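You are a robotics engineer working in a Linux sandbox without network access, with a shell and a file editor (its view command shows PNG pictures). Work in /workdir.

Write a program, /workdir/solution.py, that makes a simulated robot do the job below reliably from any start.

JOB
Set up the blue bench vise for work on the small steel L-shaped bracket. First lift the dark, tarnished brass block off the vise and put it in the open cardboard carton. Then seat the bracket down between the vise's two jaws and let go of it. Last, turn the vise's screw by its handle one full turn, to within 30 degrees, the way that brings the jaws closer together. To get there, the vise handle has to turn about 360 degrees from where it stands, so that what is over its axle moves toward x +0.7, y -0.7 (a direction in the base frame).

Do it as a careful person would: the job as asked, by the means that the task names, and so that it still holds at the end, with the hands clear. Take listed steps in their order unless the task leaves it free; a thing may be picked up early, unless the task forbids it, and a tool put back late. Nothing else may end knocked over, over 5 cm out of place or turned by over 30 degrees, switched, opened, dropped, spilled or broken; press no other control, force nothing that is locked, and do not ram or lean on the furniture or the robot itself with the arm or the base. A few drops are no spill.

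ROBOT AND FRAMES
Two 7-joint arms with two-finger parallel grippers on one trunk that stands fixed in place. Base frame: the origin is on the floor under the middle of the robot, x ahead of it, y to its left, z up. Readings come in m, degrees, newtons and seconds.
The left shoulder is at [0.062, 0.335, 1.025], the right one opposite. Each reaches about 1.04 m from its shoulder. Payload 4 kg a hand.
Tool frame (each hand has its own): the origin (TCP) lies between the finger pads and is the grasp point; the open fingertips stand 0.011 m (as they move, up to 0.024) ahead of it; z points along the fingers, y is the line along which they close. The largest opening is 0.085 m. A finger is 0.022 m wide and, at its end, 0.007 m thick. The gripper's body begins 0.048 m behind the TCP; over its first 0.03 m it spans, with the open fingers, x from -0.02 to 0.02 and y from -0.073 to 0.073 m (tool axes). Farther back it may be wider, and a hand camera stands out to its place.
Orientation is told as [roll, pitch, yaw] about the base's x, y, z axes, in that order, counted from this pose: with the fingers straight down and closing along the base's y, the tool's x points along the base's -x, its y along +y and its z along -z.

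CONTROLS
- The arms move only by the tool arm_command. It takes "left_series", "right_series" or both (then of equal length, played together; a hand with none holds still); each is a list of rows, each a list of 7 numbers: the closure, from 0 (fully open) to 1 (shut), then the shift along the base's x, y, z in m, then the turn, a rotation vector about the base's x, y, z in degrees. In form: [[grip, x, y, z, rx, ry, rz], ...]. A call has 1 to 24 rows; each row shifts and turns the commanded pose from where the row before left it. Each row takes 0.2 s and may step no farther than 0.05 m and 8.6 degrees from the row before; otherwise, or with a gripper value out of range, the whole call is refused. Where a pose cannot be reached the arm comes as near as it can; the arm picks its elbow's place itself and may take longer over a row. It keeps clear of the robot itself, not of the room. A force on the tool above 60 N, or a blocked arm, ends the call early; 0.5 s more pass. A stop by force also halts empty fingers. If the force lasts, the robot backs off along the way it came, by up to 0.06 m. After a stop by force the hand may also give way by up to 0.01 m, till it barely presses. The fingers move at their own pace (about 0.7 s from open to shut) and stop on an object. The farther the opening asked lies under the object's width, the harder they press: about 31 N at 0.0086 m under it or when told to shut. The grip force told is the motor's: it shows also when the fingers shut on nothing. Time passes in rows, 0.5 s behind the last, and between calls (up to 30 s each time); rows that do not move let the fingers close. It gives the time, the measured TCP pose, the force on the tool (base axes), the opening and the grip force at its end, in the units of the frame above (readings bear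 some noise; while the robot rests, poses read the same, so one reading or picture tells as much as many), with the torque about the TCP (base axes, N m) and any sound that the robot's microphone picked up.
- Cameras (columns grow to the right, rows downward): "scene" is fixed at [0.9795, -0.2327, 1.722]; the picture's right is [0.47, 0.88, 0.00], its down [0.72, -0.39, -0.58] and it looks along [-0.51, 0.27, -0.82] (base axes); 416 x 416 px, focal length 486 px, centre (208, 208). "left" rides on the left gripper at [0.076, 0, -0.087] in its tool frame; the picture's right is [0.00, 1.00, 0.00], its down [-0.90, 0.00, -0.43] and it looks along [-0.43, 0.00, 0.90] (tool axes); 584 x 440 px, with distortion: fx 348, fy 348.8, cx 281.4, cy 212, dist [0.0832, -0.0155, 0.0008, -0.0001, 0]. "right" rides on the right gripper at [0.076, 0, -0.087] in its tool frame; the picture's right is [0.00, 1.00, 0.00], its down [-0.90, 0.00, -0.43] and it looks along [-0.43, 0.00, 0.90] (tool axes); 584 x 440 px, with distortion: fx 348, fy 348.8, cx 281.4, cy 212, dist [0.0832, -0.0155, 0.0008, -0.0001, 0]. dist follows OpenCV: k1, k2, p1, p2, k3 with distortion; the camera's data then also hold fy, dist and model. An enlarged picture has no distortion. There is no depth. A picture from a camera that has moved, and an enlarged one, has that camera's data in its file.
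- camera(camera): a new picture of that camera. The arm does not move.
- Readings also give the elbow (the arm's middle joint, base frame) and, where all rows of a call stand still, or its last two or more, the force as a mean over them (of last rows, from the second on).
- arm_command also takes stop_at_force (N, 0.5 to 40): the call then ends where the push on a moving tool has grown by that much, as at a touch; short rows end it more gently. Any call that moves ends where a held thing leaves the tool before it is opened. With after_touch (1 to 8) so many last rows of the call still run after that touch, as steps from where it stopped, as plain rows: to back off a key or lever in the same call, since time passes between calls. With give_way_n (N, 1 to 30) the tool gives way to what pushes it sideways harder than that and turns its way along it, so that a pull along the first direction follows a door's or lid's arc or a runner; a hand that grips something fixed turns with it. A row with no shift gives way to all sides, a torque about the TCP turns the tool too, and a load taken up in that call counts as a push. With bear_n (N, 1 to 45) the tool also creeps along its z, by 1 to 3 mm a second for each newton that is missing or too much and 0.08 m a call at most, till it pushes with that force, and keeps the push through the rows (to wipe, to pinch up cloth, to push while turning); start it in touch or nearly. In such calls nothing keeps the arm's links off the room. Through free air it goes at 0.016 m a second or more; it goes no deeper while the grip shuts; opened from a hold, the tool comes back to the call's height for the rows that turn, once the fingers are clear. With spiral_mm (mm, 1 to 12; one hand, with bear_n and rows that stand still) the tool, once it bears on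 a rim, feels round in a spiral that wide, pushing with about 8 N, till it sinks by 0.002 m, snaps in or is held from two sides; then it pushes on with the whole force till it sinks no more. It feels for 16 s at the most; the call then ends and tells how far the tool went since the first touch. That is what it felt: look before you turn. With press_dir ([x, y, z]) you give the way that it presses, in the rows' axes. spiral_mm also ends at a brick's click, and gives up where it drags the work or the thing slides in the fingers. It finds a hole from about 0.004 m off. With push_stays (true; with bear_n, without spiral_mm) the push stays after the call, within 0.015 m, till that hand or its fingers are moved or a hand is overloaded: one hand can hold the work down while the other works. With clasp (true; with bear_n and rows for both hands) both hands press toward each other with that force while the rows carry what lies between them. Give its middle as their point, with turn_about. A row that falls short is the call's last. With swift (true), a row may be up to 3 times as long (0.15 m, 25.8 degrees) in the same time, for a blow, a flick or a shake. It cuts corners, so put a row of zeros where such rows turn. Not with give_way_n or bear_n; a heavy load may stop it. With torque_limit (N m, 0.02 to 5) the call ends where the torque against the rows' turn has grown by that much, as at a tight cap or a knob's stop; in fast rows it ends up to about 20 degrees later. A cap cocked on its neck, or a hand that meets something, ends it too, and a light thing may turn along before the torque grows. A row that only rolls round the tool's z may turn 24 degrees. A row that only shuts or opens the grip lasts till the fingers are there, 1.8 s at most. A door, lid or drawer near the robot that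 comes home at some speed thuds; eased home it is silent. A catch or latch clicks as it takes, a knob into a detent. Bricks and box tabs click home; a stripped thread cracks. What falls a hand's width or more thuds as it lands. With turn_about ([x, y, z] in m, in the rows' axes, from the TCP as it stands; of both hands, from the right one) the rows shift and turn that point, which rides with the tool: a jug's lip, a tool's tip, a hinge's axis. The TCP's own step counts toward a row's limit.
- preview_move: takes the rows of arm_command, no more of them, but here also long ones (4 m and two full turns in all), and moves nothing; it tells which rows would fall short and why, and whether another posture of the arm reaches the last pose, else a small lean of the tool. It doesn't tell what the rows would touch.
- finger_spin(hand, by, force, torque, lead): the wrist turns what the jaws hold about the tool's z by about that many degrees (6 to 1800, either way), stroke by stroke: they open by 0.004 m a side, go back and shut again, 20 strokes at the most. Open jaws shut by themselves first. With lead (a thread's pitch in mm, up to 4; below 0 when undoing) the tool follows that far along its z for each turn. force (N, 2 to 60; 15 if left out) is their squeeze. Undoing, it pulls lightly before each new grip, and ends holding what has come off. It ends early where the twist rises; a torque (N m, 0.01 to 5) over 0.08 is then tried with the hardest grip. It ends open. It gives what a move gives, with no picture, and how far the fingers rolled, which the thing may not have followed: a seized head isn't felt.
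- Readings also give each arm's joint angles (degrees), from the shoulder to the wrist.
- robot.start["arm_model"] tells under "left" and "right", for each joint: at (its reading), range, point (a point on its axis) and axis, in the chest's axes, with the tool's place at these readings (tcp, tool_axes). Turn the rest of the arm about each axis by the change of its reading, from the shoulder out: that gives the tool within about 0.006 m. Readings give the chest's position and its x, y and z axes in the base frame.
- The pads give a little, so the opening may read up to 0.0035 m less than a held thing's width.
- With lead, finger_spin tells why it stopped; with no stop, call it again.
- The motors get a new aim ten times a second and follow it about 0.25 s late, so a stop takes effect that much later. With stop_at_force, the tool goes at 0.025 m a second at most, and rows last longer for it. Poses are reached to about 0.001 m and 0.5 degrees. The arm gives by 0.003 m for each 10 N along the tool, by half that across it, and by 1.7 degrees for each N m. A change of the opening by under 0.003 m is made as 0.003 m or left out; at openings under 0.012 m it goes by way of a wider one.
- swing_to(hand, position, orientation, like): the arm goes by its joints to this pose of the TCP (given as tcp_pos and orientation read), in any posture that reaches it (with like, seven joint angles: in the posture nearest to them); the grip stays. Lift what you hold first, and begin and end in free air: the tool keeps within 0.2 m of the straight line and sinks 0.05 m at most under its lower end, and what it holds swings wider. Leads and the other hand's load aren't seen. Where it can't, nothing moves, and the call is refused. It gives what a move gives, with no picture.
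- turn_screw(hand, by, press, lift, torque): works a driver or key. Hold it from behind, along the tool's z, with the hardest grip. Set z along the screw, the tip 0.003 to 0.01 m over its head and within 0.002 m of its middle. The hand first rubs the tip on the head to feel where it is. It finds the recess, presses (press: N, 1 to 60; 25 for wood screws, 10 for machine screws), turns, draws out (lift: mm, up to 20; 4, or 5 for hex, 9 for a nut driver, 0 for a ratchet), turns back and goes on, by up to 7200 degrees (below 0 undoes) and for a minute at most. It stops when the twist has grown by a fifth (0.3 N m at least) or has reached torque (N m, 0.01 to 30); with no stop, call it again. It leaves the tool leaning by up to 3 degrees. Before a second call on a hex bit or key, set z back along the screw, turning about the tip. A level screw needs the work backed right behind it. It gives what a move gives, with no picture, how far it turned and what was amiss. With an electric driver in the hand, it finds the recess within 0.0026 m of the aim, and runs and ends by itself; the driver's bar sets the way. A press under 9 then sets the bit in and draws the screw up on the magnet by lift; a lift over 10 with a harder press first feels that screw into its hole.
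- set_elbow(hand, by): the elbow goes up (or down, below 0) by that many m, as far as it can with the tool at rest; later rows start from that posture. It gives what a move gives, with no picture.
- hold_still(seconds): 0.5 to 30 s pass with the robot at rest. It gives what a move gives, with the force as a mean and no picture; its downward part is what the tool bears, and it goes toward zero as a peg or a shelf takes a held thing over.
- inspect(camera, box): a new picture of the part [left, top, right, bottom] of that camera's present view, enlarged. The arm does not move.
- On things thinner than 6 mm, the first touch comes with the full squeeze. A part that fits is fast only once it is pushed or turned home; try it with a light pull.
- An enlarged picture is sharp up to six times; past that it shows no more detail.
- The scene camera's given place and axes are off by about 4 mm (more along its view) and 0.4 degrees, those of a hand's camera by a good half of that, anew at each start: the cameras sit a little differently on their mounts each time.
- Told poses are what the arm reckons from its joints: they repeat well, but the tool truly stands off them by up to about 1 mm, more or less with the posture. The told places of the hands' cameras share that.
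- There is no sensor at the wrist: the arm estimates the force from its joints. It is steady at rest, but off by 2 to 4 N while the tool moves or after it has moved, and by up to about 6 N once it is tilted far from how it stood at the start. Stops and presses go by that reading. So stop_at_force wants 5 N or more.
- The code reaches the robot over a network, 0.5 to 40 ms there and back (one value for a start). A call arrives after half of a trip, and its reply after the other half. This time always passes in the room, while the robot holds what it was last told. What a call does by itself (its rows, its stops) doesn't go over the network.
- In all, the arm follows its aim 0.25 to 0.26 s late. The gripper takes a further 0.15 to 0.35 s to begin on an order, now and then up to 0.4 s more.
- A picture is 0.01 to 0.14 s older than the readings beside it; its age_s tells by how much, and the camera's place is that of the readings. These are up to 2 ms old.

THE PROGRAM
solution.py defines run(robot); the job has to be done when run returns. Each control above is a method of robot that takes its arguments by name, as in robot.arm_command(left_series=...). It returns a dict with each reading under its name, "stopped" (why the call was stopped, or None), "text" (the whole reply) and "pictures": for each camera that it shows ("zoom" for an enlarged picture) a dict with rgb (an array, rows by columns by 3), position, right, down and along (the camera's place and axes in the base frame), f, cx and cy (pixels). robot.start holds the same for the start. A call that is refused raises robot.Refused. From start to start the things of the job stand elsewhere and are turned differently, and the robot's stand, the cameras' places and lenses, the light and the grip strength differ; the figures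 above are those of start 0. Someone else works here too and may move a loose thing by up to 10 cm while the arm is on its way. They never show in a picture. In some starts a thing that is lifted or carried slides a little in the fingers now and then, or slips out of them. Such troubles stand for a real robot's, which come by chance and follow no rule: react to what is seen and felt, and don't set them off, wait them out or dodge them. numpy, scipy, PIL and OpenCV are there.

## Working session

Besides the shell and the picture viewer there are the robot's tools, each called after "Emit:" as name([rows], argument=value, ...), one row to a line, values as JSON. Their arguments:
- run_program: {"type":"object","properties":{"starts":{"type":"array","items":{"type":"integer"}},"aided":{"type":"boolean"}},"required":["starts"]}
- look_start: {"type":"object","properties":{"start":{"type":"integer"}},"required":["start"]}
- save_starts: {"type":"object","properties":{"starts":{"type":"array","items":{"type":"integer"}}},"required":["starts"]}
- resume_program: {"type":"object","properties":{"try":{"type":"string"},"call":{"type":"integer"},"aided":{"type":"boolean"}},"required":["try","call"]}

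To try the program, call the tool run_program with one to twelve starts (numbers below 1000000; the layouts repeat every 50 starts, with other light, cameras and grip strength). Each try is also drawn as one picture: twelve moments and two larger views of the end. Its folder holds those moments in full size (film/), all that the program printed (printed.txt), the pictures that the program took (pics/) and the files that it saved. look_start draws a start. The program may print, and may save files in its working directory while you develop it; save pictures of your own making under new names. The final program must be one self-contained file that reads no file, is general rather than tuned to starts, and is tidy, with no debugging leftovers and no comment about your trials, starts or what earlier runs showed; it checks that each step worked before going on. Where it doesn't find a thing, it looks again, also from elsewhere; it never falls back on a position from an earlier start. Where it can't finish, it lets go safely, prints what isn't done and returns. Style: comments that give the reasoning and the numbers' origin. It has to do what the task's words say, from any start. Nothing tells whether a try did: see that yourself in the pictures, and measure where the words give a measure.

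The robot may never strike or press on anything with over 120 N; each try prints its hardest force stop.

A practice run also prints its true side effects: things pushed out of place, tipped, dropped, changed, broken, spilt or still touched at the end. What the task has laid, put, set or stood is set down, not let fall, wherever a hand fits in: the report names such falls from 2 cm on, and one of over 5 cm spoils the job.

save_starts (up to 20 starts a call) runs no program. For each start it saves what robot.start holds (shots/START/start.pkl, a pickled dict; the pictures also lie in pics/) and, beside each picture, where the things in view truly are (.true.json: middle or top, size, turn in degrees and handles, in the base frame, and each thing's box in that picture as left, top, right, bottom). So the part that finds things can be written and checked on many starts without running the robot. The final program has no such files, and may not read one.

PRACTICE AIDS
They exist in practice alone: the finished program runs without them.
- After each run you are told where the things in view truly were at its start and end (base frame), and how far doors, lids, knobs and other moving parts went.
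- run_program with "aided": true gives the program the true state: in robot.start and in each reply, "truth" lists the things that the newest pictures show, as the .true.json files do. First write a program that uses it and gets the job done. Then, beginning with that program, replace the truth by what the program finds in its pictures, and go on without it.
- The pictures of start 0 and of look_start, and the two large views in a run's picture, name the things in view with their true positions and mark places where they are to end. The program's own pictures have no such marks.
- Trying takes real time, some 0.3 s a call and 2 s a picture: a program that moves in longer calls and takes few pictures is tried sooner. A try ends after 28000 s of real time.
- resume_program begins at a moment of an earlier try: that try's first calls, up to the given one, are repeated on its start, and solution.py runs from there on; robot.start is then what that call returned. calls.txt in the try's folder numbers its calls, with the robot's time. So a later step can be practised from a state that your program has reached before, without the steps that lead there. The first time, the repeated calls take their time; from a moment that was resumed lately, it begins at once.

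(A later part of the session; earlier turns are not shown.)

```bash
cd /workdir; cat src/e_arms.py src/f_scene.py
```

```text
# ---------------------------------------------------------------- the robot

DOWN = np.diag([-1, 1, -1])    # the tool's axes at the orientation (0, 0, 0)


class Failed(Exception):
    """A step did not work; whoever catches this looks again and has another go."""


class Lost(Failed):
    """The thing is no longer between the fingers."""


class Load:
    """A thing in the fingers. The grasp is the tool's pose in the thing's frame."""

    def __init__(self, thing, hold, grasp):
        self.thing, self.hold, self.grasp = thing, hold, grasp


class Arms:
    """The robot's controls in terms of poses. One hand works at a time."""

    def __init__(self, robot):
        self.robot, self.readings = robot, robot.start
        self.closure = dict.fromkeys(SIDES, 0.0)
        self.home = {}        # each arm's joint angles at its parking place
        self.active = None    # the hand that is away from its parking place
        self.load = None      # what that hand holds
        self.mount_error = {side: mount_error(View(robot.start["pictures"][side]), self.pose(side))
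                            for side in SIDES}

    def pose(self, side):
        pose = shift(self.readings[side + "_tcp_pos"])
        angles = Rotation.from_euler("xyz", self.readings[side + "_orientation"], degrees=True)
        pose[:3, :3] = angles.as_matrix() @ DOWN
        return pose

    def width(self, side):
        return float(np.clip(self.readings[side + "_gripper_width"], 0, OPEN))

    def shape(self, side):
        """The hand with its load, in the tool frame."""
        hand = hand_shape(self.width(side))
        if not self.load:
            return hand
        points = apply(inverse(self.load.grasp), self.load.thing.corners)
        return np.vstack([hand, np.r_[np.c_[points.min(0), points.max(0)].ravel(), 0]])

    def rows(self, side, poses):
        poses = np.vstack([self.pose(side)[None], poses])
        return np.c_[np.full(len(poses) - 1, self.closure[side]), np.diff(place_of(poses), axis=0),
                     rotvec_between(poses[:-1], poses[1:])].tolist()

    def reaches(self, side, poses):
        # A preview takes 24 rows at most, but long ones.
        picked = np.unique(np.linspace(0, len(poses) - 1, 24).round().astype(int))
        reply = self.robot.preview_move(**{side + "_series": self.rows(side, poses[picked])})
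        return "fall short" not in reply["text"]

    def follow(self, side, poses, **guard):
        """Move through the poses. Tells whether something stopped the hand."""
        rows = self.rows(side, poses)
        for i in range(0, len(rows), 24):
            self.readings = self.robot.arm_command(**{side + "_series": rows[i:i + 24]}, **guard)
            self.check_load(side)
            if self.readings["stopped"]:
                return True
        return False

    def check_load(self, side):
        """The thinnest hold is 2 mm; empty fingers read 0."""
        if not self.load:
            return
        thing = self.load.thing
        thing.pose = self.pose(side) @ inverse(self.load.grasp)
        if "left the" in (self.readings["stopped"] or "") or self.width(side) < 0.6 * MM:
            self.load = None
            raise Lost(f"the {thing.name} slipped out of the fingers")

    def go(self, side, goal, step=STRIDE, **guard):
        return self.follow(side, line(self.pose(side), goal, step), **guard)

    def unwind(self, side):
        """The arm has a joint to spare, and long moves wind its shoulder toward a limit. This
        swings it to the parking place, in the posture that it first had there."""
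        angles = np.array(self.readings[side + "_joint angles"])
        home = self.home.setdefault(side, angles)
        if np.abs(angles - home).max() > 15 or distance(self.pose(side), parked(side)) > 0.02:
            orientation = Rotation.from_matrix(parked(side)[:3, :3] @ DOWN).as_euler("xyz", True)
            self.readings = self.robot.swing_to(hand=side, position=place_of(parked(side)).tolist(),
                                                orientation=orientation.tolist(), like=home.tolist())
            self.check_load(side)

    def open_to(self, side, width):
        closure = 1 - width / OPEN
        if closure != self.closure[side]:
            self.closure[side] = closure
            self.follow(side, self.pose(side)[None])

    def view(self, camera, box=None):
        if box is None:
            reply = self.robot.camera(camera=camera)
        else:
            reply = self.robot.inspect(camera=camera, box=box)
        picture, = reply["pictures"].values()
        if camera not in SIDES:
            return View(picture)
        tool = self.pose(camera)
        cover = [(tool, hand_shape(self.width(camera))[:FINGER_BOXES])]
        if self.load:
            cover.append((self.load.thing.pose, self.load.thing.boxes))
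        return View(picture, tool[:3, :3] @ self.mount_error[camera], cover)


# ---------------------------------------------------------------- the scene

BENCH_HEIGHT = 0.89    # to begin the search with; the vise's fit then measures it
WOOD = np.array([0.68, 0.16, 4.75])    # the bench's tint in neutral light
# Ranges of tint relative to the bench's, so that the light and the camera's cast cancel out.
BROWN = (-0.22, 0.3), (-0.15, 0.14), (-9, 9)
STEEL_BLUE = (-1.5, -0.8), (-0.2, 0.2), (-9, 9)
OLIVE = (-0.5, 0.4), (0.18, 0.55), (-9, 9)
SILVER = (-0.85, -0.4), (-0.25, 0.02), (-0.4, 9)


class Thing:
    """A thing's shape and colour, the step of the search for it, the score that no look-alike
    reaches, the ways it can lie (rotation vectors; rest_costs for those it may be laid in), the
    turns that leave it the same, and where it was last seen."""

    def __init__(self, name, boxes, colour=None, step=None, sure=None, rests=(0 * Z,),
                 rest_costs=(), same=(), holds=()):
        self.name, self.boxes, self.colour = name, boxes, colour
        self.step, self.sure, self.holds = step, sure, holds
        self.rests, self.rest_costs = turn(rests), np.array(rest_costs, float)
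        self.same = turn([0 * Z, *same])
        self.corners = corners(boxes)
        self.size = np.linalg.norm(np.ptp(self.corners, axis=0))
        self.outline = Outline(boxes, self.size / 25)
        self.body = np.vstack([grid(*np.linspace(b[0:6:2], b[1:6:2], 7)[1::2].T) for b in boxes])
        self.pose = None

    def standing(self, poses, floor=0.0):
        lowest = apply(poses, self.corners)[..., 2].min(-1)
        return shift(np.multiply.outer(floor - lowest, Z)) @ poses

    def apart(self, a, b):
        """How far the corners lie apart between two poses, at the most."""
        spans = apply(a @ self.same, self.corners) - apply(b, self.corners)
        return np.linalg.norm(spans, axis=-1).max(-1).min()

    def settle(self, pose):
        """Of the poses that look the same, keep the most upright, then the nearest to the last."""
        poses = pose @ self.same
        turning = 0 if self.pose is None else detour(self.pose, poses)
        self.pose = poses[np.argmax(poses[:, 2, 2] + 0.5 * poses[:, 2, 0] - 0.1 * turning)]


class Clutter:
    """How high anything else on the bench may stand. A line of sight that ends on bare wood has
    passed through empty air, and nothing here overhangs empty air by much."""
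    CELL = 6 * MM
    LEVELS = np.array([4, 15, 30, 45, 65, 90, 120, 160, 200, 250]) * MM

    def __init__(self, frame):
        self.frame = frame @ shift([-1.0, -0.02, 0])
        self.cells = apply(self.frame, grid(np.arange(240) * self.CELL, np.arange(95) * self.CELL,
                                            self.LEVELS))
        self.unknown = np.ones(len(self.cells), bool)
        self.heights = np.zeros((240, 95), np.float32)

    def update(self, view, solids):
        # Closing the mask passes over paint spots and screw heads.
        width = 1 + 2 * round(0.008 * view.f / (view.eye[2] - self.frame[2, 3]))
        bare = cv2.morphologyEx(view.mask(BROWN), cv2.MORPH_CLOSE, np.ones((width, width)))
        clear = self.unknown & (view.sample(bare, self.cells) > 0)
        clear[clear] = ~hidden(view.eye, self.cells[clear], solids)
        self.unknown &= ~clear
        count = np.cumprod(self.unknown.reshape(-1, len(self.LEVELS)), 1).sum(1)
        heights = np.r_[0, self.LEVELS[1:], self.LEVELS[-1]][count]
        # The solids are planned round exactly, so they don't count here.
        floor = self.cells[::len(self.LEVELS)]
        for pose, boxes in solids:
            heights[inside(boxes + np.array([-10, 10, -10, 10, -200, 200, 0]) * MM,
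                           apply(inverse(pose), floor))] = 0
        self.heights = cv2.dilate(heights.reshape(240, 95).astype(np.float32), np.ones((3, 3)))

    def cost(self, points):
        """It levels off under FEASIBLE, as the heights are only upper bounds."""
        local = apply(inverse(self.frame), points).astype(np.float32)
        heights = cv2.remap(self.heights, local[..., 1] / self.CELL, local[..., 0] / self.CELL,
                            cv2.INTER_LINEAR)
        depth = np.minimum(heights - local[..., 2], heights / 2).max(1)
        return 4 * np.tanh(np.maximum(depth, 0) / 0.02)


class Scene:
    """What the cameras have shown."""

    def __init__(self, arms):
        self.arms = arms
        self.vise = Thing("vise", np.vstack([VISE_BODY, VISE_SLIDE]), STEEL_BLUE, 10 * MM, 0.44)
        self.crank = Thing("crank", CRANK)
        self.carton = Thing("carton", CARTON, BROWN, 10 * MM, 0.58, same=[180 * Z])
        flips = [180 * unit(v) for v in (X, Z, X + Z, X - Z)]
        self.block = Thing("block", BLOCK, OLIVE, 6 * MM, 0.55, [0 * X, 90 * X], [0],
                           [90 * Y, 180 * Y, 270 * Y, *flips], BLOCK_HOLDS)
        self.bracket = Thing("bracket", BRACKET, SILVER, 3 * MM, 0.65, [0 * X, -90 * Y, -135 * X],
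                             [0, 1.5], [180 * unit(Y + Z)], BRACKET_HOLDS)
        self.in_carton = Site(self.carton, CARTON_FLOOR * Z, (0.04, 0.02), 6, CARTON_TOP)
        self.in_vise = Site(self.vise, BEAM_TOP * Z, (0.006, 0.012), 20, JAW_TOP - BEAM_TOP)
        self.clutter = Clutter(np.eye(4))
        self.wood = {}       # the bench's tint in each camera
        self.view = None     # the newest whole picture

    def solids(self, without=None):
        things = [self.vise, self.crank, self.carton, self.block, self.bracket]
        return [(t.pose, t.boxes) for t in things if t is not without and t.pose is not None]

    def bench(self):
        """The bench between the vise and the carton, behind the front of the vise's base plate."""
        along = (inverse(self.vise.pose) @ self.carton.pose)[0, 3]
        return Site(self.vise, (along / 2, 0.11, 0), (max(abs(along) / 2, 0.1), 0.09), 45, 0)

    def lies_in(self, thing, site):
        points = apply(inverse(site.frame()) @ thing.pose, thing.corners)
        floor = (0.055, 0.035) if site is self.in_carton else (0.02, 0.015)
        return (np.abs(points.mean(0)[:2]) < floor).all() and abs(points[:, 2].min()) < 8 * MM

    def places_to_search(self):
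        """Along the bench, or all round the front while the bench isn't known."""
        if self.vise.pose is None:
            return [shift([0.5, y, BENCH_HEIGHT]) for y in (0, -0.35, 0.35)]
        return [self.vise.pose @ shift([along, 0.12, 0]) for along in (0, -0.25, -0.5)]

    def look(self, camera, box=None):
        view = self.arms.view(camera, box)
        woody = (np.abs(view.tint - WOOD) < [0.33, 0.2, 1]).all(2)
        if box is None and woody.mean() > 0.12:
            self.wood[camera] = np.median(view.tint[woody], axis=0)
        view.tint -= self.wood.get(camera, WOOD)
        if box is None:
            self.view = view
        return view

    def map_clutter(self):
        if self.vise.pose is not None:
            load = self.arms.load
            self.clutter.update(self.view, self.solids(load and load.thing))

    def floors(self, thing):
        """Points that the thing might stand on."""
        def level(frame, x0, x1, y0, y1, z):
            return apply(frame, grid(np.arange(x0, x1, thing.step), np.arange(y0, y1, thing.step), [z]))

        if thing is self.vise:
            return level(np.eye(4), -0.3, 1.2, -1.1, 1.1, BENCH_HEIGHT)
        vise = self.vise.pose
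        spots = [level(vise, -0.9, 0.11, -0.04, 0.4, 0)]
        if thing.holds:
            spots += [level(vise, -0.05, 0.05, -0.05, 0.05, JAW_TOP),
                      level(vise, -0.015, 0.016, -0.015, 0.016, BEAM_TOP),
                      level(vise, -0.055, 0.056, -0.01, 0.11, PLATE_TOP)]
            if self.carton.pose is not None:
                spots.append(level(self.carton.pose, -0.055, 0.055, -0.035, 0.035, CARTON_FLOOR))
        return np.vstack(spots)

    def others(self, thing):
        """The solids that can hide the thing or be in its way."""
        return [] if thing is self.vise else self.solids(thing)

    def foreign(self, thing, view):
        """Where the picture shows neither wood nor a known solid. A small thing has little of that
        round it, unlike a shiny part of some tool; the large ones may overhang the floor."""
        image = (1 - view.mask(BROWN)) * bool(thing.holds)
        return view.blank(image, self.others(thing) + view.cover)

    def score(self, thing, view, pose, least=0.8):
        """Edges where the outline is, the thing's colour within it, and nothing foreign round it."""
        others = self.others(thing) + view.cover
        edges = match(thing.outline, view, pose[None], 0.6 * MM, others, least)[0]
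        body = apply(pose, thing.body)
        body = body[view.shows(body) & ~hidden(view.eye, body, others)]
        within = view.sample(view.mask(thing.colour), body).sum() / max(len(body), 1)
        around = view.rim(self.foreign(thing, view), apply(pose, thing.corners), 3 * MM)
        return edges * min(1, 0.2 + 1.3 * within) * np.clip(1.3 - 1.6 * around, 0, 1)

    def search(self, thing, view):
        """The likeliest poses in a view, with their scores, best first."""
        others = self.others(thing) + view.cover
        spots = self.floors(thing)
        middles = spots + Z * np.ptp(thing.corners[:, 2]) * 0.4
        within = view.ring(view.mask(thing.colour), middles, 0.15 * thing.size)
        around = view.ring(self.foreign(thing, view), middles, 0.6 * thing.size)
        weights = np.minimum(0.6 + within, 1) * (1 - around)
        order = np.argsort(-weights)
        order = order[within[order] > 0.15]
        order = order[~hidden(view.eye, middles[order], others if thing.holds else [])][:4500]
        spots, weights = spots[order], weights[order]
        # Spots in one tile are seen from about the same side, so the same edges show.
        tiles = np.unique((unit(spots - view.eye) * 4).round(), axis=0, return_inverse=True)[1]
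        yaws = np.arange(0, 180 if thing in (self.carton, self.block) else 360, 12)
        found = []
        for tile, rest, yaw in itertools.product(np.unique(tiles), thing.rests, yaws):
            poses = shift(spots[tiles == tile]) @ thing.standing(turn(Z * yaw) @ rest)
            scores = match(thing.outline, view, poses, thing.step * 0.4, least=0.8)
            scores *= weights[tiles == tile]
            found += [(scores[i], poses[i]) for i in np.argsort(scores)[-3:]]
        guesses = []
        for _, pose in sorted(found, key=lambda pair: -pair[0]):
            if len(guesses) < 24 and all(thing.apart(pose, guess) > 2 * thing.step for guess in guesses):
                guesses.append(pose)
        slides = [X, Y, Z] if thing is self.vise else [X, Y]
        poses = [refine(thing.outline, view, pose, slides, [Z], thing.step * 0.4, others)
                 for pose in guesses]
        return sorted(((self.score(thing, view, pose), pose) for pose in poses
                       if gap(thing.boxes, pose[None], others)[0] > -4 * MM), key=lambda pair: -pair[0])

    def find(self, thing, camera):
        """Look for the thing in a new picture, enlarging the likeliest places if it shows small.
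        What the scene camera finds is only a lead for the hands' cameras, and need be less sure."""
        view = self.look(camera)
        tried, sightings = [], []
        for score, pose in self.search(thing, view):
            if len(tried) == 4 or score < 0.2 or any(distance(pose, p) < thing.size for p in tried):
                continue
            tried.append(pose)
            span = thing.size * view.f / np.linalg.norm(place_of(pose) - view.eye)
            if span < 130:
                half = max(0.9 * span, 35)
                middle = np.clip(view.project(place_of(pose)), half, view.size - half)
                box = np.r_[middle - half, middle + half].round().astype(int).tolist()
                score, pose = (self.search(thing, self.look(camera, box)) or [(0, pose)])[0]
            sightings.append((score, pose))
            if score > thing.sure:
                break
        score, pose = max(sightings, key=lambda pair: pair[0], default=(0, None))
        found = score > thing.sure * (1 if camera in SIDES else 0.75)
        if found:
            self.place(thing, pose)
        self.map_clutter()
        return found

    def place(self, thing, pose):
        if thing is self.vise:
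            if thing.pose is None:
                self.clutter = Clutter(pose)
            self.crank.pose = crank_poses(pose, 0)
        thing.settle(pose)

    def confirm(self, thing):
        """Touch up the place of a thing of which the newest picture shows only a part. It is still
        there if it matches passably, and nowhere else better."""
        view = self.view
        pose = refine(thing.outline, view, thing.pose, [X, Y], [], 2 * MM,
                      self.others(thing) + view.cover)
        rivals = [score for score, p in self.search(thing, view) if thing.apart(p, pose) > 8 * MM]
        there = self.score(thing, view, pose, 0.5) > max([0.35, *rivals])
        if there:
            self.place(thing, pose)
        return there

    def find_in_hand(self, camera):
        """Between the pads a load can only slide and twist in their plane. The camera looks along
        that plane and judges it poorly, so a change has to be borne out by a better score: by
        0.05, and 0.01 more for each mm and each degree."""
        view, tool, load = self.look(camera), self.arms.pose(camera), self.arms.load
        # The fingers count as a little thicker, lest their edges pass for the load's.
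        thing, fingers = load.thing, view.cover[0][1]
        view.cover = [(tool, fingers + np.array([-1, 1, -1.7, 1.7, -1, 1, 0]) * MM)]
        across, closing, along = tool[:3, :3].T
        slides = grid(*[np.arange(-10, 11) * 1.5 * MM] * 2) @ [across, along]
        guesses, hurdles = [thing.pose], [0]
        for twist in range(-36, 37, 6):
            poses = shift(slides) @ turned(thing.pose, closing * twist)
            costs = 0.05 + 0.01 * (np.linalg.norm(slides, axis=1) / MM + abs(twist))
            best = np.argmax(match(thing.outline, view, poses, 1 * MM, view.cover, 0.2) - costs)
            guesses.append(poses[best])
            hurdles.append(costs[best])
        # Sideways, the fit only takes up the camera's own error.
        fits = [refine(thing.outline, view, pose, [closing], [], 0.6 * MM, view.cover)
                for pose in guesses]
        scores = np.array([self.score(thing, view, pose, 0.3) for pose in fits])
        thing.pose = guesses[np.argmax(scores - hurdles)]
        load.grasp = inverse(thing.pose) @ tool

    def find_crank(self, camera, expected, doubt):
        """The crank's angle within doubt of the expected one, or None if it doesn't show."""
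        view, vise, crank = self.look(camera), self.vise.pose, self.crank
        others, axle = self.others(crank) + view.cover, vise[:3, 1]
        poses = crank_poses(vise, expected + np.arange(-doubt, doubt, 4.0))
        scores = [match(crank.outline, view, pose[None], 3 * MM, others)[0] for pose in poses]
        # Sliding across the view takes up the error of the vise's place.
        poses = [refine(crank.outline, view, pose, view.axes[:2], [axle], 2 * MM, others)
                 for pose in poses[np.argsort(scores)[-10:]]]
        scores = [match(crank.outline, view, pose[None], 0.6 * MM, others)[0] for pose in poses]
        if max(scores) < 0.3:
            return None
        angle = expected + rotvec_between(crank_poses(vise, expected), poses[np.argmax(scores)]) @ axle
        crank.pose = crank_poses(vise, angle)
        return angle
```

```bash
cd /workdir; cat src/g_job.py; cat dev/tail.py
```

```text
# ---------------------------------------------------------------- the job

TOUCH = 7          # N: the force reading wanders by up to 4 N while the arm moves
REACHED = 3 * MM   # a free hand ends up to 2 mm from its goal


class GivenUp(Exception):
    """Every way has been tried."""


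class Job:
    def __init__(self, robot):
        self.arms = Arms(robot)
        self.scene = Scene(self.arms)
        self.planner = Planner(self.scene, self.arms)

    # Moving about

    def cross(self, side, goal):
        """Through free air, with whatever the hand holds. Tells whether the hand got there."""
        arms = self.arms
        for near, poses in self.planner.paths(side, arms.pose(side), goal)[:6]:
            if arms.reaches(side, poses):
                # Where it may brush something the hand goes guarded, which also makes it slow.
                arms.follow(side, poses, **({"stop_at_force": 15} if near > 2 else {}))
                break
        now = arms.pose(side)
        return distance(now, goal) < 8 * MM and np.linalg.norm(rotvec_between(now, goal)) < 5

    def travel(self, side, goal):
        """The other hand makes room first. An arm that falls short starts afresh from its parking
        place."""
        if self.arms.active == other_side(side):
            self.park()
        for _ in range(2):
            self.arms.active = side
            if self.cross(side, goal):
                return
            self.park()
        self.planner.failures.append(goal)
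        raise Failed("the arm did not get where it was sent")

    def park(self):
        arms, side = self.arms, self.arms.active
        if not self.cross(side, parked(side)):
            # A swing sinks by 0.05 m at the most, so from 1.15 m it clears all on the bench.
            self.withdraw(side, Z * max(1.15 - arms.pose(side)[2, 3], 0))
        arms.unwind(side)
        if not arms.load:
            arms.active = None

    def advance(self, side, goal, step=5 * MM):
        """Guarded, so slowly. Tells whether the hand got there."""
        self.arms.go(side, goal, step, stop_at_force=TOUCH)
        return distance(self.arms.pose(side), goal) < REACHED

    def withdraw(self, side, way):
        self.arms.go(side, shift(way) @ self.arms.pose(side), 10 * MM, stop_at_force=20)

    def recover(self, trouble):
        """An empty hand rises until it has room to open."""
        print(f"Trying again: {trouble}.")
        arms, side = self.arms, self.arms.active
        if side and not arms.load:
            for _ in range(4):
                if gap(hand_shape(0, OPEN), arms.pose(side)[None], self.scene.solids())[0] < 5 * MM:
                    self.withdraw(side, 0.03 * Z)
            arms.open_to(side, OPEN)

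    # Looking

    def locate(self, thing):
        """Find the thing with a hand's camera: where it was last, else where the scene camera sees
        it, else along the bench; from above at first, then from other sides."""
        arms, scene = self.arms, self.scene
        last = [] if thing.pose is None else [thing.pose]
        near = 0.33 if arms.load else 0.27

        def leads():
            yield from ((pose, near, -Z) for pose in last)
            if arms.active and not arms.load:
                self.park()    # out of the scene camera's view
            if scene.find(thing, "scene"):
                yield thing.pose, near, -Z
            for direction in (-Z, *RANDOM.normal(size=(3, 3)) * [0.4, 0.4, 0] - Z):
                yield from ((pose, 0.35, direction) for pose in last + scene.places_to_search())

        for pose, away, direction in leads():
            side, tool = self.planner.best_view(thing, apply(pose, thing.corners), away, direction)
            try:
                self.travel(side, tool)
            except Lost:
                raise
            except Failed as trouble:
                print(f"Looking on: {trouble}.")
                continue
            if scene.find(thing, side):
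                return
        raise GivenUp(f"the {thing.name} can't be found")

    def check_site(self, site):
        """The vise's place is only touched up; the carton is loose and may have been moved."""
        scene = self.scene
        if site is scene.in_vise:
            scene.confirm(scene.vise)
        elif site is scene.in_carton and not scene.confirm(scene.carton):
            self.locate(scene.carton)

    # Picking up and laying down

    def pick_up(self, thing, pick):
        arms, side, planned = self.arms, pick.side, thing.pose
        self.travel(side, pick.raised())
        if not self.scene.find(thing, side):
            raise Failed(f"the {thing.name} is not where it was")
        if detour(planned, thing.pose) > 0.1:    # some 10 mm and 5 degrees
            raise Failed(f"the {thing.name} lies otherwise than it seemed")
        tool = thing.pose @ inverse(planned) @ pick.tool
        arms.open_to(side, pick.hold.wide)
        arms.go(side, shift(pick.way) @ tool)
        if not self.advance(side, tool):
            self.back_out(pick, f"the hand met something on its way to the {thing.name}")
        arms.open_to(side, 0)
        if abs(arms.width(side) - pick.hold.width) > min(5 * MM, 0.75 * pick.hold.width):
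            arms.open_to(side, max(pick.hold.wide, arms.width(side) + 8 * MM))
            self.back_out(pick, f"the fingers did not close on the {thing.name} as planned")
        arms.load = Load(thing, pick.hold, pick.grasp)
        self.withdraw(side, pick.way)

    def back_out(self, move, why):
        self.planner.failures.append(move.tool)
        self.arms.go(move.side, move.raised(), 10 * MM, stop_at_force=20)
        raise Failed(why)

    def set_down(self, place):
        """Lower the load until it touches, and let go only then. It may have slid in the fingers
        by a centimetre or so; a touch much earlier is on a jaw or a wall."""
        arms, side = self.arms, place.side
        arms.go(side, place.raised())
        # The last stretch is straight down, in short rows for a gentle stop.
        missed = (self.advance(side, shift(place.way * 0.1) @ place.tool)
                  and self.advance(side, shift(-15 * MM * Z) @ place.tool, 1.5 * MM))
        if missed or arms.pose(side)[2, 3] > place.tool[2, 3] + 14 * MM:
            self.back_out(place, f"the {arms.load.thing.name} did not touch down where it should")
        self.let_go(place.way)

    def let_go(self, way):
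        arms, side = self.arms, self.arms.active
        load, arms.load = arms.load, None
        arms.open_to(side, load.hold.loose)
        self.withdraw(side, way)
        arms.open_to(side, OPEN)

    def lay_down(self, place, site):
        """Over the site, look afresh at it and at the load, as either may have shifted, and plan
        anew; go down once that plan starts where the hand is. Tells whether it got done."""
        side = place.side
        for _ in range(6):
            try:
                self.travel(side, place.raised())
                self.scene.find_in_hand(side)
                self.check_site(site)
                place = self.planner.best_placing(site)
                if place.cost > FEASIBLE:
                    break
                if detour(self.arms.pose(side), place.raised()) < 0.25:    # 25 mm and 14 degrees
                    self.set_down(place)
                    return True
            except Lost:
                raise
            except Failed as trouble:
                self.recover(trouble)
                place = self.planner.best_placing(site)
        return False

    def lay_aside(self):
        bench = self.scene.bench()
        if not self.lay_down(self.planner.best_placing(bench), bench):
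            raise GivenUp(f"there is no place for the {self.arms.load.thing.name}")

    def plan(self, thing, site):
        """The grasp that can pick the thing up may not fit into the site. Then it goes to a spot
        on the bench first, from which either hand takes it the better way."""
        def cost(plan):
            return sum(move.cost for move in plan)

        direct = self.planner.best_transfer(thing, site)
        if cost(direct) > 3.5:
            bench = self.scene.bench()
            second = self.planner.best_transfer(thing, site, source=bench)
            first = self.planner.best_transfer(thing, bench, afterwards=second[0])
            if max(cost(first), cost(second)) + 1.5 < cost(direct):
                return *first, bench
        return *direct, site

    def bring(self, thing, site):
        """Look, and move the thing, until a look shows it in the site."""
        nearby = False    # whether the hand's camera should show it from where it is
        for _ in range(16):
            try:
                if not (nearby and self.arms.active and self.scene.find(thing, self.arms.active)):
                    self.locate(thing)
                nearby = True
                if self.scene.lies_in(thing, site):
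                    self.check_site(site)
                    if self.scene.lies_in(thing, site):
                        return
                pick, place, target = self.plan(thing, site)
                if pick.cost > FEASIBLE:
                    nearby = False
                    raise Failed(f"no grasp reaches the {thing.name}")
                self.pick_up(thing, pick)
                if not self.lay_down(place, target):
                    self.lay_aside()
            except Failed as trouble:
                self.recover(trouble)
        raise GivenUp(f"the {thing.name} could not be put in its place")

    # The screw

    def read_crank(self, expected, doubt):
        """From above, a level crank looks the same as one 15 degrees off; so look from the front."""
        vise = self.scene.vise.pose
        points = place_of(knob_places(vise, np.arange(0, 360, 90)))
        for aside in (0, 0.3, -0.3, 0.6, -0.6):
            try:
                self.travel(*self.planner.best_view(self.scene.crank, points, 0.25,
                                                    vise[:3, :3] @ [aside, 0.8, -1]))
            except Failed as trouble:
                print(f"Looking on: {trouble}.")
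                continue
            angle = self.scene.find_crank(self.arms.active, expected, doubt)
            if angle is not None:
                return angle
        raise GivenUp("the crank can't be made out")

    def turn_screw(self):
        """The hand counts the turn as it leads the knob round; the camera checks where it ends."""
        angle, goal = self.read_crank(0, 180), None
        for _ in range(8):
            end = angle + 360 if goal is None else goal
            try:
                holding = self.take_knob(angle, end)
                goal = end
                angle = self.lead_knob(holding, angle, goal)
            except Failed as trouble:
                self.recover(trouble)
            # Until the hand has had the knob, it may be at the other end of the bar.
            angle = self.read_crank(angle, 180 if goal is None else 90)
            if goal is not None and abs(goal - angle) < 15:
                return
        raise GivenUp("the screw could not be turned all the way")

    def take_knob(self, angle, goal):
        arms, vise = self.arms, self.scene.vise.pose
        _, side, holding = min(self.planner.best_cranking(side, np.linspace(angle, goal, 13))
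                               for side in SIDES)
        tool = knob_places(vise, angle) @ holding
        self.travel(side, tool @ shift(-0.06 * Z))
        arms.open_to(side, KNOB_CLEAR)
        if self.advance(side, tool):
            arms.open_to(side, 0)
            if self.has_knob():
                return holding
        self.leave_knob()
        raise Failed("the fingers did not get hold of the knob")

    def has_knob(self):
        return abs(self.arms.width(self.arms.active) - KNOB_WIDTH) < 3.5 * MM

    def lead_knob(self, holding, angle, goal):
        """Gives the angle up to which the hand surely had the knob. The screw takes under 20 N at
        the knob; twice that means a jam."""
        arms, vise = self.arms, self.scene.vise.pose
        while angle != goal:
            end = np.clip(goal, angle - 60, angle + 60)
            poses = knob_places(vise, np.linspace(angle, end, 13)[1:]) @ holding
            if arms.follow(arms.active, poses, stop_at_force=35) or not self.has_knob():
                break
            angle = end
        self.scene.crank.pose = crank_poses(vise, angle)
        self.leave_knob()
        return angle

    def leave_knob(self):
        arms, side = self.arms, self.arms.active
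        arms.open_to(side, KNOB_CLEAR)
        self.withdraw(side, -0.06 * arms.pose(side)[:3, 2])
        arms.open_to(side, OPEN)

    # All of it

    def survey(self):
        """Each thing is an obstacle while the others are handled, so the bracket is looked for
        already, if only in passing."""
        arms, scene = self.arms, self.scene
        for arms.active in SIDES:
            self.park()
        if scene.find(scene.vise, "scene"):
            scene.find(scene.carton, "scene")
            scene.find(scene.block, "scene")
        for thing in (scene.vise, scene.carton):
            self.locate(thing)
            if scene.bracket.pose is None:
                scene.find(scene.bracket, arms.active)

    def finish(self):
        """Whatever happened, leave nothing in the fingers and take the hand away."""
        arms = self.arms
        with contextlib.suppress(Failed, GivenUp):
            if arms.load:
                self.lay_aside()
        with contextlib.suppress(Failed):
            if arms.load:
                self.advance(arms.active, shift(-0.3 * Z) @ arms.pose(arms.active))
                self.let_go(0.06 * Z)
        with contextlib.suppress(Failed):
            if arms.active:
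                self.park()


def run(robot):
    job = Job(robot)
    scene = job.scene
    steps = {"find the vise and the carton": job.survey,
             "put the block in the carton": lambda: job.bring(scene.block, scene.in_carton),
             "seat the bracket in the vise": lambda: job.bring(scene.bracket, scene.in_vise),
             "turn the screw": job.turn_screw}
    for done, step in enumerate(steps.values()):
        try:
            step()
        except (GivenUp, Failed, robot.Refused) as trouble:
            print(f"Stopped: {trouble}. Not done: {'; '.join(list(steps)[done:])}.")
            break
    else:
        print("Done: the block is in the carton, the bracket in the vise, and the screw turned.")
    job.finish()


# ================================================================ DEBUG TAIL (practice only)
import pickle, time, traceback, builtins
np.set_printoptions(suppress=True, linewidth=200, precision=1)
LOG, DBG, JOB, MATCHES, SCORES = [], [], [], [], []
def dbg(*a): DBG.append(' '.join(map(str, a)))
def print(*a): dbg(*a); builtins.print(*a)
NAMES = {'tarnished brass manifold': 'block', 'empty pump carton': 'carton', 'corner brace': 'bracket', 'vise jaws': 'vise', 'vise handle': 'crank'}
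def true_pose(name, t):
    if name == 'vise': return shift([*t['top'][:2], 0.89]) @ turn(Z * t['yaw'])
    if name == 'carton': return shift([*t['centre'][:2], 0.89]) @ turn(Z * t['yaw'])
    if name == 'block': return shift(t['centre']) @ turn(Z * (t['yaw'] - 90))
    if name == 'bracket': return shift([*t['centre'][:2], t['foot_top_z'][0] + 0.0125]) @ turn(Z * (t['yaw'] + 180))
class Spy:
    def __init__(s, robot): s.r = robot; s.start = robot.start; s.Refused = robot.Refused; s.truth = {}; s.n = 0; s.shown = set(); s.elbow = 9; s.force = 0; s.note(robot.start)
    def note(s, reply):
        t = reply.get('truth')
        if t and 'pictures' in reply and reply['pictures']: s.shown = set()
        for x in (t['things'] if isinstance(t, dict) else t or []):
            if x['name'] in NAMES: s.truth[NAMES[x['name']]] = x; s.shown.add(NAMES[x['name']])
    def __getattr__(s, name):
        def call(**kw):
            r = getattr(s.r, name)(**kw); s.n += 1
            if name != 'preview_move': s.note(r)
            if name == 'arm_command':
                h = 'left' if 'left_series' in kw else 'right'; rows = kw[h + '_series']
                extra = [k for k in r if 'reach' in k or 'sound' in k or 'heard' in k or 'micro' in k]
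                s.elbow = min(s.elbow, r[h + '_elbow'][2]); s.force = max(s.force, np.linalg.norm(r[h + '_wrist_force']))
                dbg(f"   #{s.n} {h[0]} n{len(rows)} g{rows[0][0]:.2f} {'S%d' % kw['stop_at_force'] if 'stop_at_force' in kw else ''} t{r['time']} p{np.array(r[h+'_tcp_pos'])/MM} w{r[h+'_gripper_width']/MM:.1f} F{np.array(r[h+'_wrist_force'])} q{np.round(r[h+'_joint angles']).astype(int)} e{r[h+'_elbow'][2]:.2f}", (r['stopped'] or '')[:90], [(k, r[k]) for k in extra] or '')
            if name == 'swing_to': dbg(f'   #{s.n} swing', r['time'], np.round(r[kw['hand'] + '_joint angles']), r[kw['hand'] + '_tcp_pos'], r['stopped'])
            if name == 'preview_move' and 'fall short' in r['text']: dbg('   preview:', [str(v)[-170:] for k, v in r.items() if 'fall short' in k])
            return r
        return call
def wrap(cls, name, after):
    f = getattr(cls, name)
    def g(self, *a, **k):
        t0 = time.process_time(); r = f(self, *a, **k); o = after(self, r, time.process_time() - t0, *a, **k)
        return r if o is None else o[0]
    setattr(cls, name, g)
real_match = match
def match(*a, **k):
    r = real_match(*a, **k); MATCHES.append(r.max()); del MATCHES[:-10]; return r
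def err(sc, th, pose):
    t = sc.arms.robot.truth.get(th.name)
    if t is None or th.name == 'crank': return f'at {place_of(pose) / MM} up {pose[2, :3]}'
    P = true_pose(th.name, t) @ th.same; k = np.argmin(np.linalg.norm(rotvec_between(P, pose), axis=1))
    return f"err {(place_of(pose) - place_of(P[k])) / MM} {rotvec_between(P[k], pose)} tilt{t.get('tilt')} up {pose[2, :3]}"
def after_look(sc, v, dt, camera, box=None):
    spy, load = sc.arms.robot, sc.arms.load
    LOG.append(dict(n=spy.n, camera=camera, box=box, eye=v.eye, axes=v.axes, fingers=v.cover, wood=sc.wood.get(camera, WOOD), truth=dict(spy.truth), shown=set(spy.shown), asked=[], found={},
                    held=load and load.thing.name, grasp=load and load.grasp, poses={t.name: t.pose for t in (sc.vise, sc.crank, sc.carton, sc.block, sc.bracket)}))
    v.entry = LOG[-1]
def after_search(sc, r, dt, th, v, *a, **k):
    v.entry['asked'].append(th.name); v.entry['found'][th.name] = r[:3]
    dbg(f"  search {th.name} in #{v.entry['n']} {v.entry['camera']}{' zoom' if v.entry['box'] else ''} {dt:.1f}s", *([f'{r[0][0]:.2f}', err(sc, th, r[0][1])] if r else ['nothing']))
def off_truth(sc, th):
    P = true_pose(th.name, sc.arms.robot.truth[th.name]) @ th.same
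    return distance(P[0], th.pose), np.linalg.norm(rotvec_between(P, th.pose), axis=1).min()
def after_find(sc, r, dt, th, camera):
    spy = sc.arms.robot
    if not spy.truth:
        if not r: dbg('  not found', th.name, camera)
        return
    shown = th.name in sc.view.entry['shown']
    level = th.name in spy.truth and (spy.truth[th.name].get('tilt') or 0) < 3
    d, a = off_truth(sc, th) if r and th.name in spy.truth else (0, 0)
    wrong = r and level and (d > (0.04 if camera == 'scene' else 0.007) or (a > 12 and camera != 'scene'))
    if wrong: print(f'  !!WRONG {th.name} {camera} #{spy.n} {d/MM:.0f} mm {a:.0f} deg')
    if not r: (print if shown else dbg)(f'  {"!!MISSED" if shown else "not found"} {th.name} {camera} #{spy.n}')
def desc(m, V):
    z = (inverse(V) @ m.tool)[:3, 2]
    return f'{m.side[0]} w{m.hold.width/MM:.0f} c{m.cost:.1f} lean{angle_between(z,-Z):.0f}@{np.degrees(np.arctan2(z[1],z[0])):.0f} tilt{np.degrees(np.arccos(min(1,np.abs((m.tool@inverse(m.grasp))[2,:3]).max()))):.0f} deep{(fingertip(m.hold.width) - apply(inverse(m.grasp), m.hold.points)[:, 2].min())/MM:.0f}'
wrap(Scene, 'look', after_look); wrap(Scene, 'search', after_search); wrap(Scene, 'find', after_find)
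wrap(Scene, 'score', lambda s, r, dt, *a: SCORES.append(r))
wrap(Scene, 'confirm', lambda s, r, dt, th: dbg(f'  confirm {th.name} {r} {SCORES[-1]:.2f}', err(s, th, th.pose)))
wrap(Planner, 'best_transfer', lambda p, r, dt, *a, **k: dbg(f'  plan {dt:.0f}s', list(k), *[desc(m, p.scene.vise.pose) + ' |' for m in r]))
wrap(Planner, 'best_placing', lambda p, r, dt, *a: dbg(f'  placing {dt:.0f}s', desc(r, p.scene.vise.pose), f'detour {detour(p.arms.pose(r.side), r.raised()):.2f}'))
wrap(Planner, 'best_cranking', lambda p, r, dt, *a: dbg(f'  cranking {r[1]} c{r[0]:.1f} z', r[2][:3, 2] * 10))
wrap(Scene, 'find_crank', lambda s, r, dt, *a: LOG[-1]['asked'].append('crank') or dbg(f'  crank {max(MATCHES):.2f} {dt:.0f}s lean {angle_between(LOG[-1]["axes"][2], -Z):.0f} at', r and round(r, 1), 'true', s.arms.robot.truth.get('crank', {}).get('now')))
def after_hand(s, r, dt, camera):
    e, load = LOG[-1], s.arms.load; e['asked'].append('hand'); d = inverse(load.grasp) @ e['grasp']
    dbg(f'  in hand {SCORES[-14]:.2f} best {max(SCORES[-14:]):.2f}', load.thing.name, err(s, load.thing, load.thing.pose), 'moved', (place_of(inverse(load.grasp)) - place_of(inverse(e['grasp']))) / MM, rotvec_between(np.eye(4), d))
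wrap(Scene, 'find_in_hand', after_hand)
wrap(Job, 'advance', lambda j, r, dt, side, goal, *a: dbg(f'  advance short {distance(j.arms.pose(side), goal)/MM:.1f}'))
wrap(Job, 'pick_up', lambda j, r, dt, *a: dbg(f'  picked w{j.arms.width(j.arms.active)/MM:.1f}'))
wrap(Job, '__init__', lambda j, r, dt, *a: JOB.append(j))
real_run = run
def run(robot):
    spy = Spy(robot); t0 = time.time()
    try: real_run(spy)
    except Exception: print(traceback.format_exc())
    pickle.dump(LOG, open('log.pkl', 'wb')); cv2.imwrite('clutter_map.png', (JOB[0].scene.clutter.heights.T[::-1] * 1000).astype(np.uint8))
    print(f'END real {time.time() - t0:.0f}s cpu {time.process_time():.0f}s calls {spy.n} pictures {len(LOG)} robot {JOB[0].arms.readings["time"]}s elbow {spy.elbow:.2f} force {spy.force:.0f}')
    open('debug.txt', 'w').write('\n'.join(DBG) + '\n')
```

```bash
cd /workdir; cat dev/t_search.py dev/t_hand.py dev/ed.py; cat dev/data.py
```

```text
import sys,glob
for f in sorted(glob.glob('src/*.py'))+['dev/tools.py','dev/data.py']: exec(open(f).read())
name=sys.argv[1]; mode=sys.argv[2]; ims=[]; ST=[]
for run in sys.argv[3:]:
  for e in looks(run):
    if e['held']==name or name not in e['truth'] or (mode=='asked' and name not in e['asked']): continue
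    if e['poses']['vise'] is None and name!='vise': continue
    v=view_of(e); sc=scene_of(e); th=getattr(sc,name); t=e['truth'][name]; t0=time.time()
    th.pose=None
    if e['held'] and e['fingers']: getattr(sc,e['held']).pose=e['fingers'][0][0]@inverse(e['grasp'])
    if e['n']>140 and run.endswith('14'): continue
    if e['n']>int(os.environ.get('N',9999)): continue
    r=sc.search(th,v); dt=time.time()-t0
    P=true_pose(name,t); lim=40 if e['camera']=='scene' else 8
    offs=[off(th,p,t) for _,p in r]
    good=[(s,o) for (s,p),o in zip(r,offs) if o[0]<lim and (o[1]<12 or t.get('tilt',0) and t['tilt']>3)]
    near=[s for (s,p),o in zip(r,offs) if o[0]<max(lim,15) and not(o[0]<lim and (o[1]<12 or t.get('tilt',0) and t['tilt']>3))]
    bad=[s for (s,p),o in zip(r,offs) if o[0]>=max(lim,15)]
    vis=name in e['shown'] and v.shows(apply(P,th.corners)).mean()
    g=good[0][0] if good else 0; b=max(bad+[0]); n=max(near+[0])
    flag='!!' if max(b,n)>float(os.environ.get('T',9)) or (vis==1 and (g<0.5 or g<max(b,n))) or (b>0.5 and b>g) else ''
    ST.append((e['camera']=='scene',bool(e['box']),vis==1,g,n,b))
    if flag or os.environ.get('ALL'): print(e['file'][5:].replace('pics/','').replace('.png','').ljust(26),'vis %.1f d%3.0f good %.2f'%(vis,np.linalg.norm(place_of(P)-v.eye)*100,g),'(%4.1f %3.0f)'%good[0][1] if good else ' '*10,'near %.2f bad %.2f %.1fs'%(n,b,dt),flag,flush=True)
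    if flag and r:
        if max(b,n)>0.4: r=[x for x,o in zip(r,offs) if x[0]==max(b,n)]
        c=v.project(place_of(r[0][1])); h=max(35,int(th.size*v.f/np.linalg.norm(place_of(r[0][1])-v.eye))); k=150/h
        im=show(v,[(th.outline,r[0][1],sc.solids(th)+v.cover)],k,k<3); im=np.pad(im,((300,300),(300,300),(0,0))); x,y=(np.clip(c,0,v.size)*k).astype(int)+300
        ims.append(label(im[y-150:y+150,x-150:x+150].copy(),e['file'][5:].replace('pics/','')+' %.2f'%r[0][0]))
if ims: sheet(ims[:30],6,f'dev/m_{name}.png')
ST=np.array(ST,float)
for a in (1,0):
  for z in (0,1):
    m=(ST[:,0]==a)&(ST[:,1]==z); k=m&(ST[:,2]==1)
    if k.any(): print('scene' if a else 'hand','zoom' if z else 'full','n',m.sum(),'good q0/10/50',np.quantile(ST[k,3],[0,.1,.5]).round(2),'near q90/100',np.quantile(ST[m,4],[.9,1]).round(2),'bad q90/100',np.quantile(ST[m,5],[.9,1]).round(2))
import sys,glob
for f in sorted(glob.glob('src/*.py'))+['dev/tools.py','dev/data.py']: exec(open(f).read())
np.set_printoptions(precision=1)
ims=[]
for run in sys.argv[1:]:
  for e in looks(run):
    if e['held'] and 'hand' in e['asked']:
        v=view_of(e); sc=scene_of(e); th=getattr(sc,e['held']); tool=e['fingers'][0][0]; th.pose=p0=tool@inverse(e['grasp']); t0=time.time()
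        class A: load=Load(th,None,e['grasp']); pose=lambda s,c: tool
        sc.arms=A(); sc.look=lambda c: v; v.cover=v.cover[:1]
        if '008' in run and run.endswith('16') and e['n']>100: continue
        s0=sc.score(th,v,p0,.3); sc.find_in_hand('x'); t=e['truth'][th.name]
        print(e['file'][5:].replace('pics/',''),th.name,'%.2f %.2f'%(s0,sc.score(th,v,th.pose,.3)),(inverse(tool)@th.pose-inverse(tool)@p0)[:3,3]/MM,(rotvec_between(p0,th.pose)@tool[:3,:3])[1].round(),'err',(place_of(p0)-t['centre'])/MM,(place_of(th.pose)-t['centre'])/MM,'%.1fs'%(time.time()-t0))
        if th.name=='bracket' or os.environ.get('ALL'): ims.append(label(show(v,[(th.outline,th.pose,v.cover)],2,False)[380:760,400:720].copy(),e['file'][5:].replace('pics/','')))
sheet(ims[:15],5,'dev/m.png')
def sub(f,a,b):
    f='/workdir/'+f; s=open(f).read(); assert s.count(a)==1,(f,a,s.count(a)); open(f,'w').write(s.replace(a,b))
def between(f,a,b,new):
    f='/workdir/'+f; s=open(f).read(); i=s.index(a); j=s.index(b,i) if b else len(s); open(f,'w').write(s[:i]+new+s[j:])
# loads a run's looks: entries with .view
import pickle, glob, json, os, re
from PIL import Image
def true_pose(name, t):
    if name == 'vise': return shift([*t['top'][:2], 0.89]) @ turn(Z * t['yaw'])
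    if name == 'carton': return shift([*t['centre'][:2], 0.89]) @ turn(Z * t['yaw'])
    if name == 'block': return shift(t['centre']) @ turn(Z * (t['yaw'] - 90))
    if name == 'bracket': return shift([*t['centre'][:2], t['foot_top_z'][0] + 0.0125]) @ turn(Z * (t['yaw'] + 180))
def looks(run):
    log = pickle.load(open(run + '/log.pkl', 'rb'))
    fs = [f for f in sorted(glob.glob(run + '/pics/*.png')) if not os.path.basename(f).startswith('000_')]
    if len(fs) != len(log): print('MISMATCH', run, len(fs), len(log))
    for e, f in zip(log, fs): e['file'] = f
    sc = Scene(None)
    class A: pass
    sc.arms = A()
    cache = run + '/wood.pkl'
    if os.path.exists(cache): W = pickle.load(open(cache, 'rb'))
    else:
        W = []
        for e in log[:len(fs)]:
            if len(e['wood']) == 3: W.append(e['wood']); continue
            e['wood'] = 0
            if not e['box']: sc.arms.view = lambda c, b: view_of(e); sc.look(e['camera'])
            W.append(sc.wood.get(e['camera'], WOOD))
        pickle.dump(W, open(cache, 'wb'))
    for e, w in zip(log, W): e['wood'] = w
    return log[:len(fs)]
def view_of(e):
    p = json.load(open(e['file'][:-3] + 'json')); p['rgb'] = np.array(Image.open(e['file']).convert('RGB'))
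    v = View(p, e['eye'] - np.array(p['position']), e['fingers']); v.tint -= e['wood']; return v
def scene_of(e):
    sc = Scene(None)
    for t in (sc.vise, sc.crank, sc.carton, sc.block, sc.bracket): t.pose = e['poses'][t.name]
    return sc
def off(th, pose, t):
    P = true_pose(th.name, t) @ th.same
    return distance(P[0], pose) / MM, np.linalg.norm(rotvec_between(P, pose), axis=1).min()
```

```bash
cd /workdir; export OMP_NUM_THREADS=1; (time python dev/t_search.py block asked runs/007_start0 runs/008_start1 runs/008_start14 runs/008_start22 runs/009_start1 > /tmp/b1.txt 2>&1) 2>&1 | grep real & (python dev/t_search.py block asked runs/008_start4 runs/008_start30 runs/008_start16 runs/009_start14 runs/009_start16 runs/009_start22 > /tmp/b2.txt 2>&1); wait; cat /tmp/b1.txt /tmp/b2.txt; cat dev/tools.py
```

```text
real	0m14.462s
007_start0/022_scene       vis 1.0 d 75 good 0.00            near 0.36 bad 0.19 0.3s !!
007_start0/023_zoom        vis 1.0 d 75 good 0.00            near 0.36 bad 0.19 0.3s !!
008_start1/027_zoom        vis 1.0 d 27 good 0.00            near 0.77 bad 0.55 0.3s !!
008_start1/031_left        vis 1.0 d 19 good 0.00            near 0.00 bad 0.45 0.3s !!
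008_start22/022_scene      vis 1.0 d110 good 0.25 (11.0   0) near 0.27 bad 0.07 0.3s !!
008_start22/023_zoom       vis 1.0 d110 good 0.31 (11.1   0) near 0.27 bad 0.15 0.3s !!
009_start1/029_left        vis 1.0 d 27 good 0.00            near 0.68 bad 0.48 0.3s !!
009_start1/030_zoom        vis 1.0 d 27 good 0.00            near 0.72 bad 0.43 0.3s !!
009_start1/034_left        vis 1.0 d 20 good 0.00            near 0.00 bad 0.42 0.4s !!
scene full n 5 good q0/10/50 [0.   0.1  0.54] near q90/100 [0.37 0.38] bad q90/100 [0.35 0.4 ]
scene zoom n 5 good q0/10/50 [0.   0.12 0.84] near q90/100 [0.38 0.39] bad q90/100 [0.25 0.26]
hand full n 15 good q0/10/50 [0.   0.   0.78] near q90/100 [0.66 0.72] bad q90/100 [0.63 0.65]
hand zoom n 8 good q0/10/50 [0.   0.   0.91] near q90/100 [0.76 0.77] bad q90/100 [0.61 0.64]
008_start4/040_right       vis 1.0 d 19 good 0.00            near 0.00 bad 0.48 0.3s !!
008_start30/020_scene      vis 1.0 d126 good 0.47 (17.8   0) near 0.18 bad 0.19 0.3s !!
008_start30/021_zoom       vis 1.0 d126 good 0.36 (39.2   3) near 0.00 bad 0.29 0.3s !!
008_start30/025_left       vis 1.0 d 27 good 0.00            near 0.52 bad 0.59 0.3s !!
008_start30/026_zoom       vis 1.0 d 27 good 0.00            near 0.65 bad 0.72 0.3s !!
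008_start30/051_left       vis 1.0 d 20 good 0.42 ( 5.8   0) near 0.24 bad 0.26 0.3s !!
009_start14/042_right      vis 1.0 d 26 good 0.00            near 0.66 bad 0.40 0.4s !!
009_start14/043_zoom       vis 1.0 d 26 good 0.00            near 0.29 bad 0.54 0.4s !!
009_start14/052_right      vis 1.0 d 28 good 0.00            near 0.53 bad 0.57 0.4s !!
009_start14/053_zoom       vis 1.0 d 28 good 0.00            near 0.42 bad 0.62 0.4s !!
009_start16/039_left       vis 1.0 d 24 good 0.00            near 0.00 bad 0.34 0.4s !!
009_start22/015_scene      vis 1.0 d110 good 0.40 (29.7   2) near 0.34 bad 0.21 0.3s !!
009_start22/016_zoom       vis 1.0 d110 good 0.45 (31.8   6) near 0.31 bad 0.21 0.3s !!
009_start22/052_left       vis 1.0 d 27 good 0.00            near 0.26 bad 0.47 0.4s !!
009_start22/053_zoom       vis 1.0 d 27 good 0.00            near 0.23 bad 0.34 0.4s !!
009_start22/054_zoom       vis 1.0 d 27 good 0.00            near 0.00 bad 0.32 0.4s !!
scene full n 8 good q0/10/50 [0.4  0.43 0.67] near q90/100 [0.35 0.39] bad q90/100 [0.21 0.21]
scene zoom n 8 good q0/10/50 [0.36 0.4  0.88] near q90/100 [0.41 0.44] bad q90/100 [0.27 0.29]
hand full n 19 good q0/10/50 [0.   0.   0.74] near q90/100 [0.63 0.68] bad q90/100 [0.6  0.68]
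hand zoom n 13 good q0/10/50 [0.   0.   0.89] near q90/100 [0.62 0.68] bad q90/100 [0.65 0.72]
import pickle,json,glob,time,os,sys
np.set_printoptions(suppress=True,linewidth=200,precision=4)
def show(view,items,s=1.0,edges=False):
    im=cv2.resize(view.rgb[:,:,::-1],None,fx=s,fy=s,interpolation=cv2.INTER_CUBIC)
    if edges:
        yy,xx=np.nonzero(view.edge_distance.reshape(view.BINS,-1,view.size[0]).min(0)==0); im[np.minimum((yy+.5)*s,im.shape[0]-1).astype(int),np.minimum((xx+.5)*s,im.shape[1]-1).astype(int)]=(255,255,0)
    for it in items:
        o,T=it[:2]
        pts,al=o.seen(view,T); pts=pts[~hidden(view.eye,apply(T,pts),it[2] if len(it)>2 else ())]
        for q in (view.project(apply(T,pts))+.5)*s-.5: cv2.circle(im,tuple(np.round(q*16).astype(int)),14,(0,0,255),-1,cv2.LINE_AA,4)
    return im
def sheet(ims,cols,path):
    H=max(i.shape[0] for i in ims); W=max(i.shape[1] for i in ims)
    ims=[np.pad(i,((0,H-i.shape[0]),(0,W-i.shape[1]),(0,0))) for i in ims]
    while len(ims)%cols: ims.append(ims[0]*0)
    cv2.imwrite(path,np.vstack([np.hstack(ims[i:i+cols]) for i in range(0,len(ims),cols)]))
def label(im,t): cv2.putText(im,str(t),(3,14),0,0.5,(0,0,0),3); cv2.putText(im,str(t),(3,14),0,0.5,(0,255,0),1); return im
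def truth(s):
    T={}
    for c in ('scene','left','right'):
        for x in json.load(open(f'shots/{s}/pics/000_{c}.true.json'))['things']: T[x['name']]=x
    return T
def vise_true(T):
    b=T['tarnished brass manifold']; return shift([*b['centre'][:2],0.89])@turn(Z*(b['yaw']-90))
def start(s): return pickle.load(open(f'shots/{s}/start.pkl','rb'))
```

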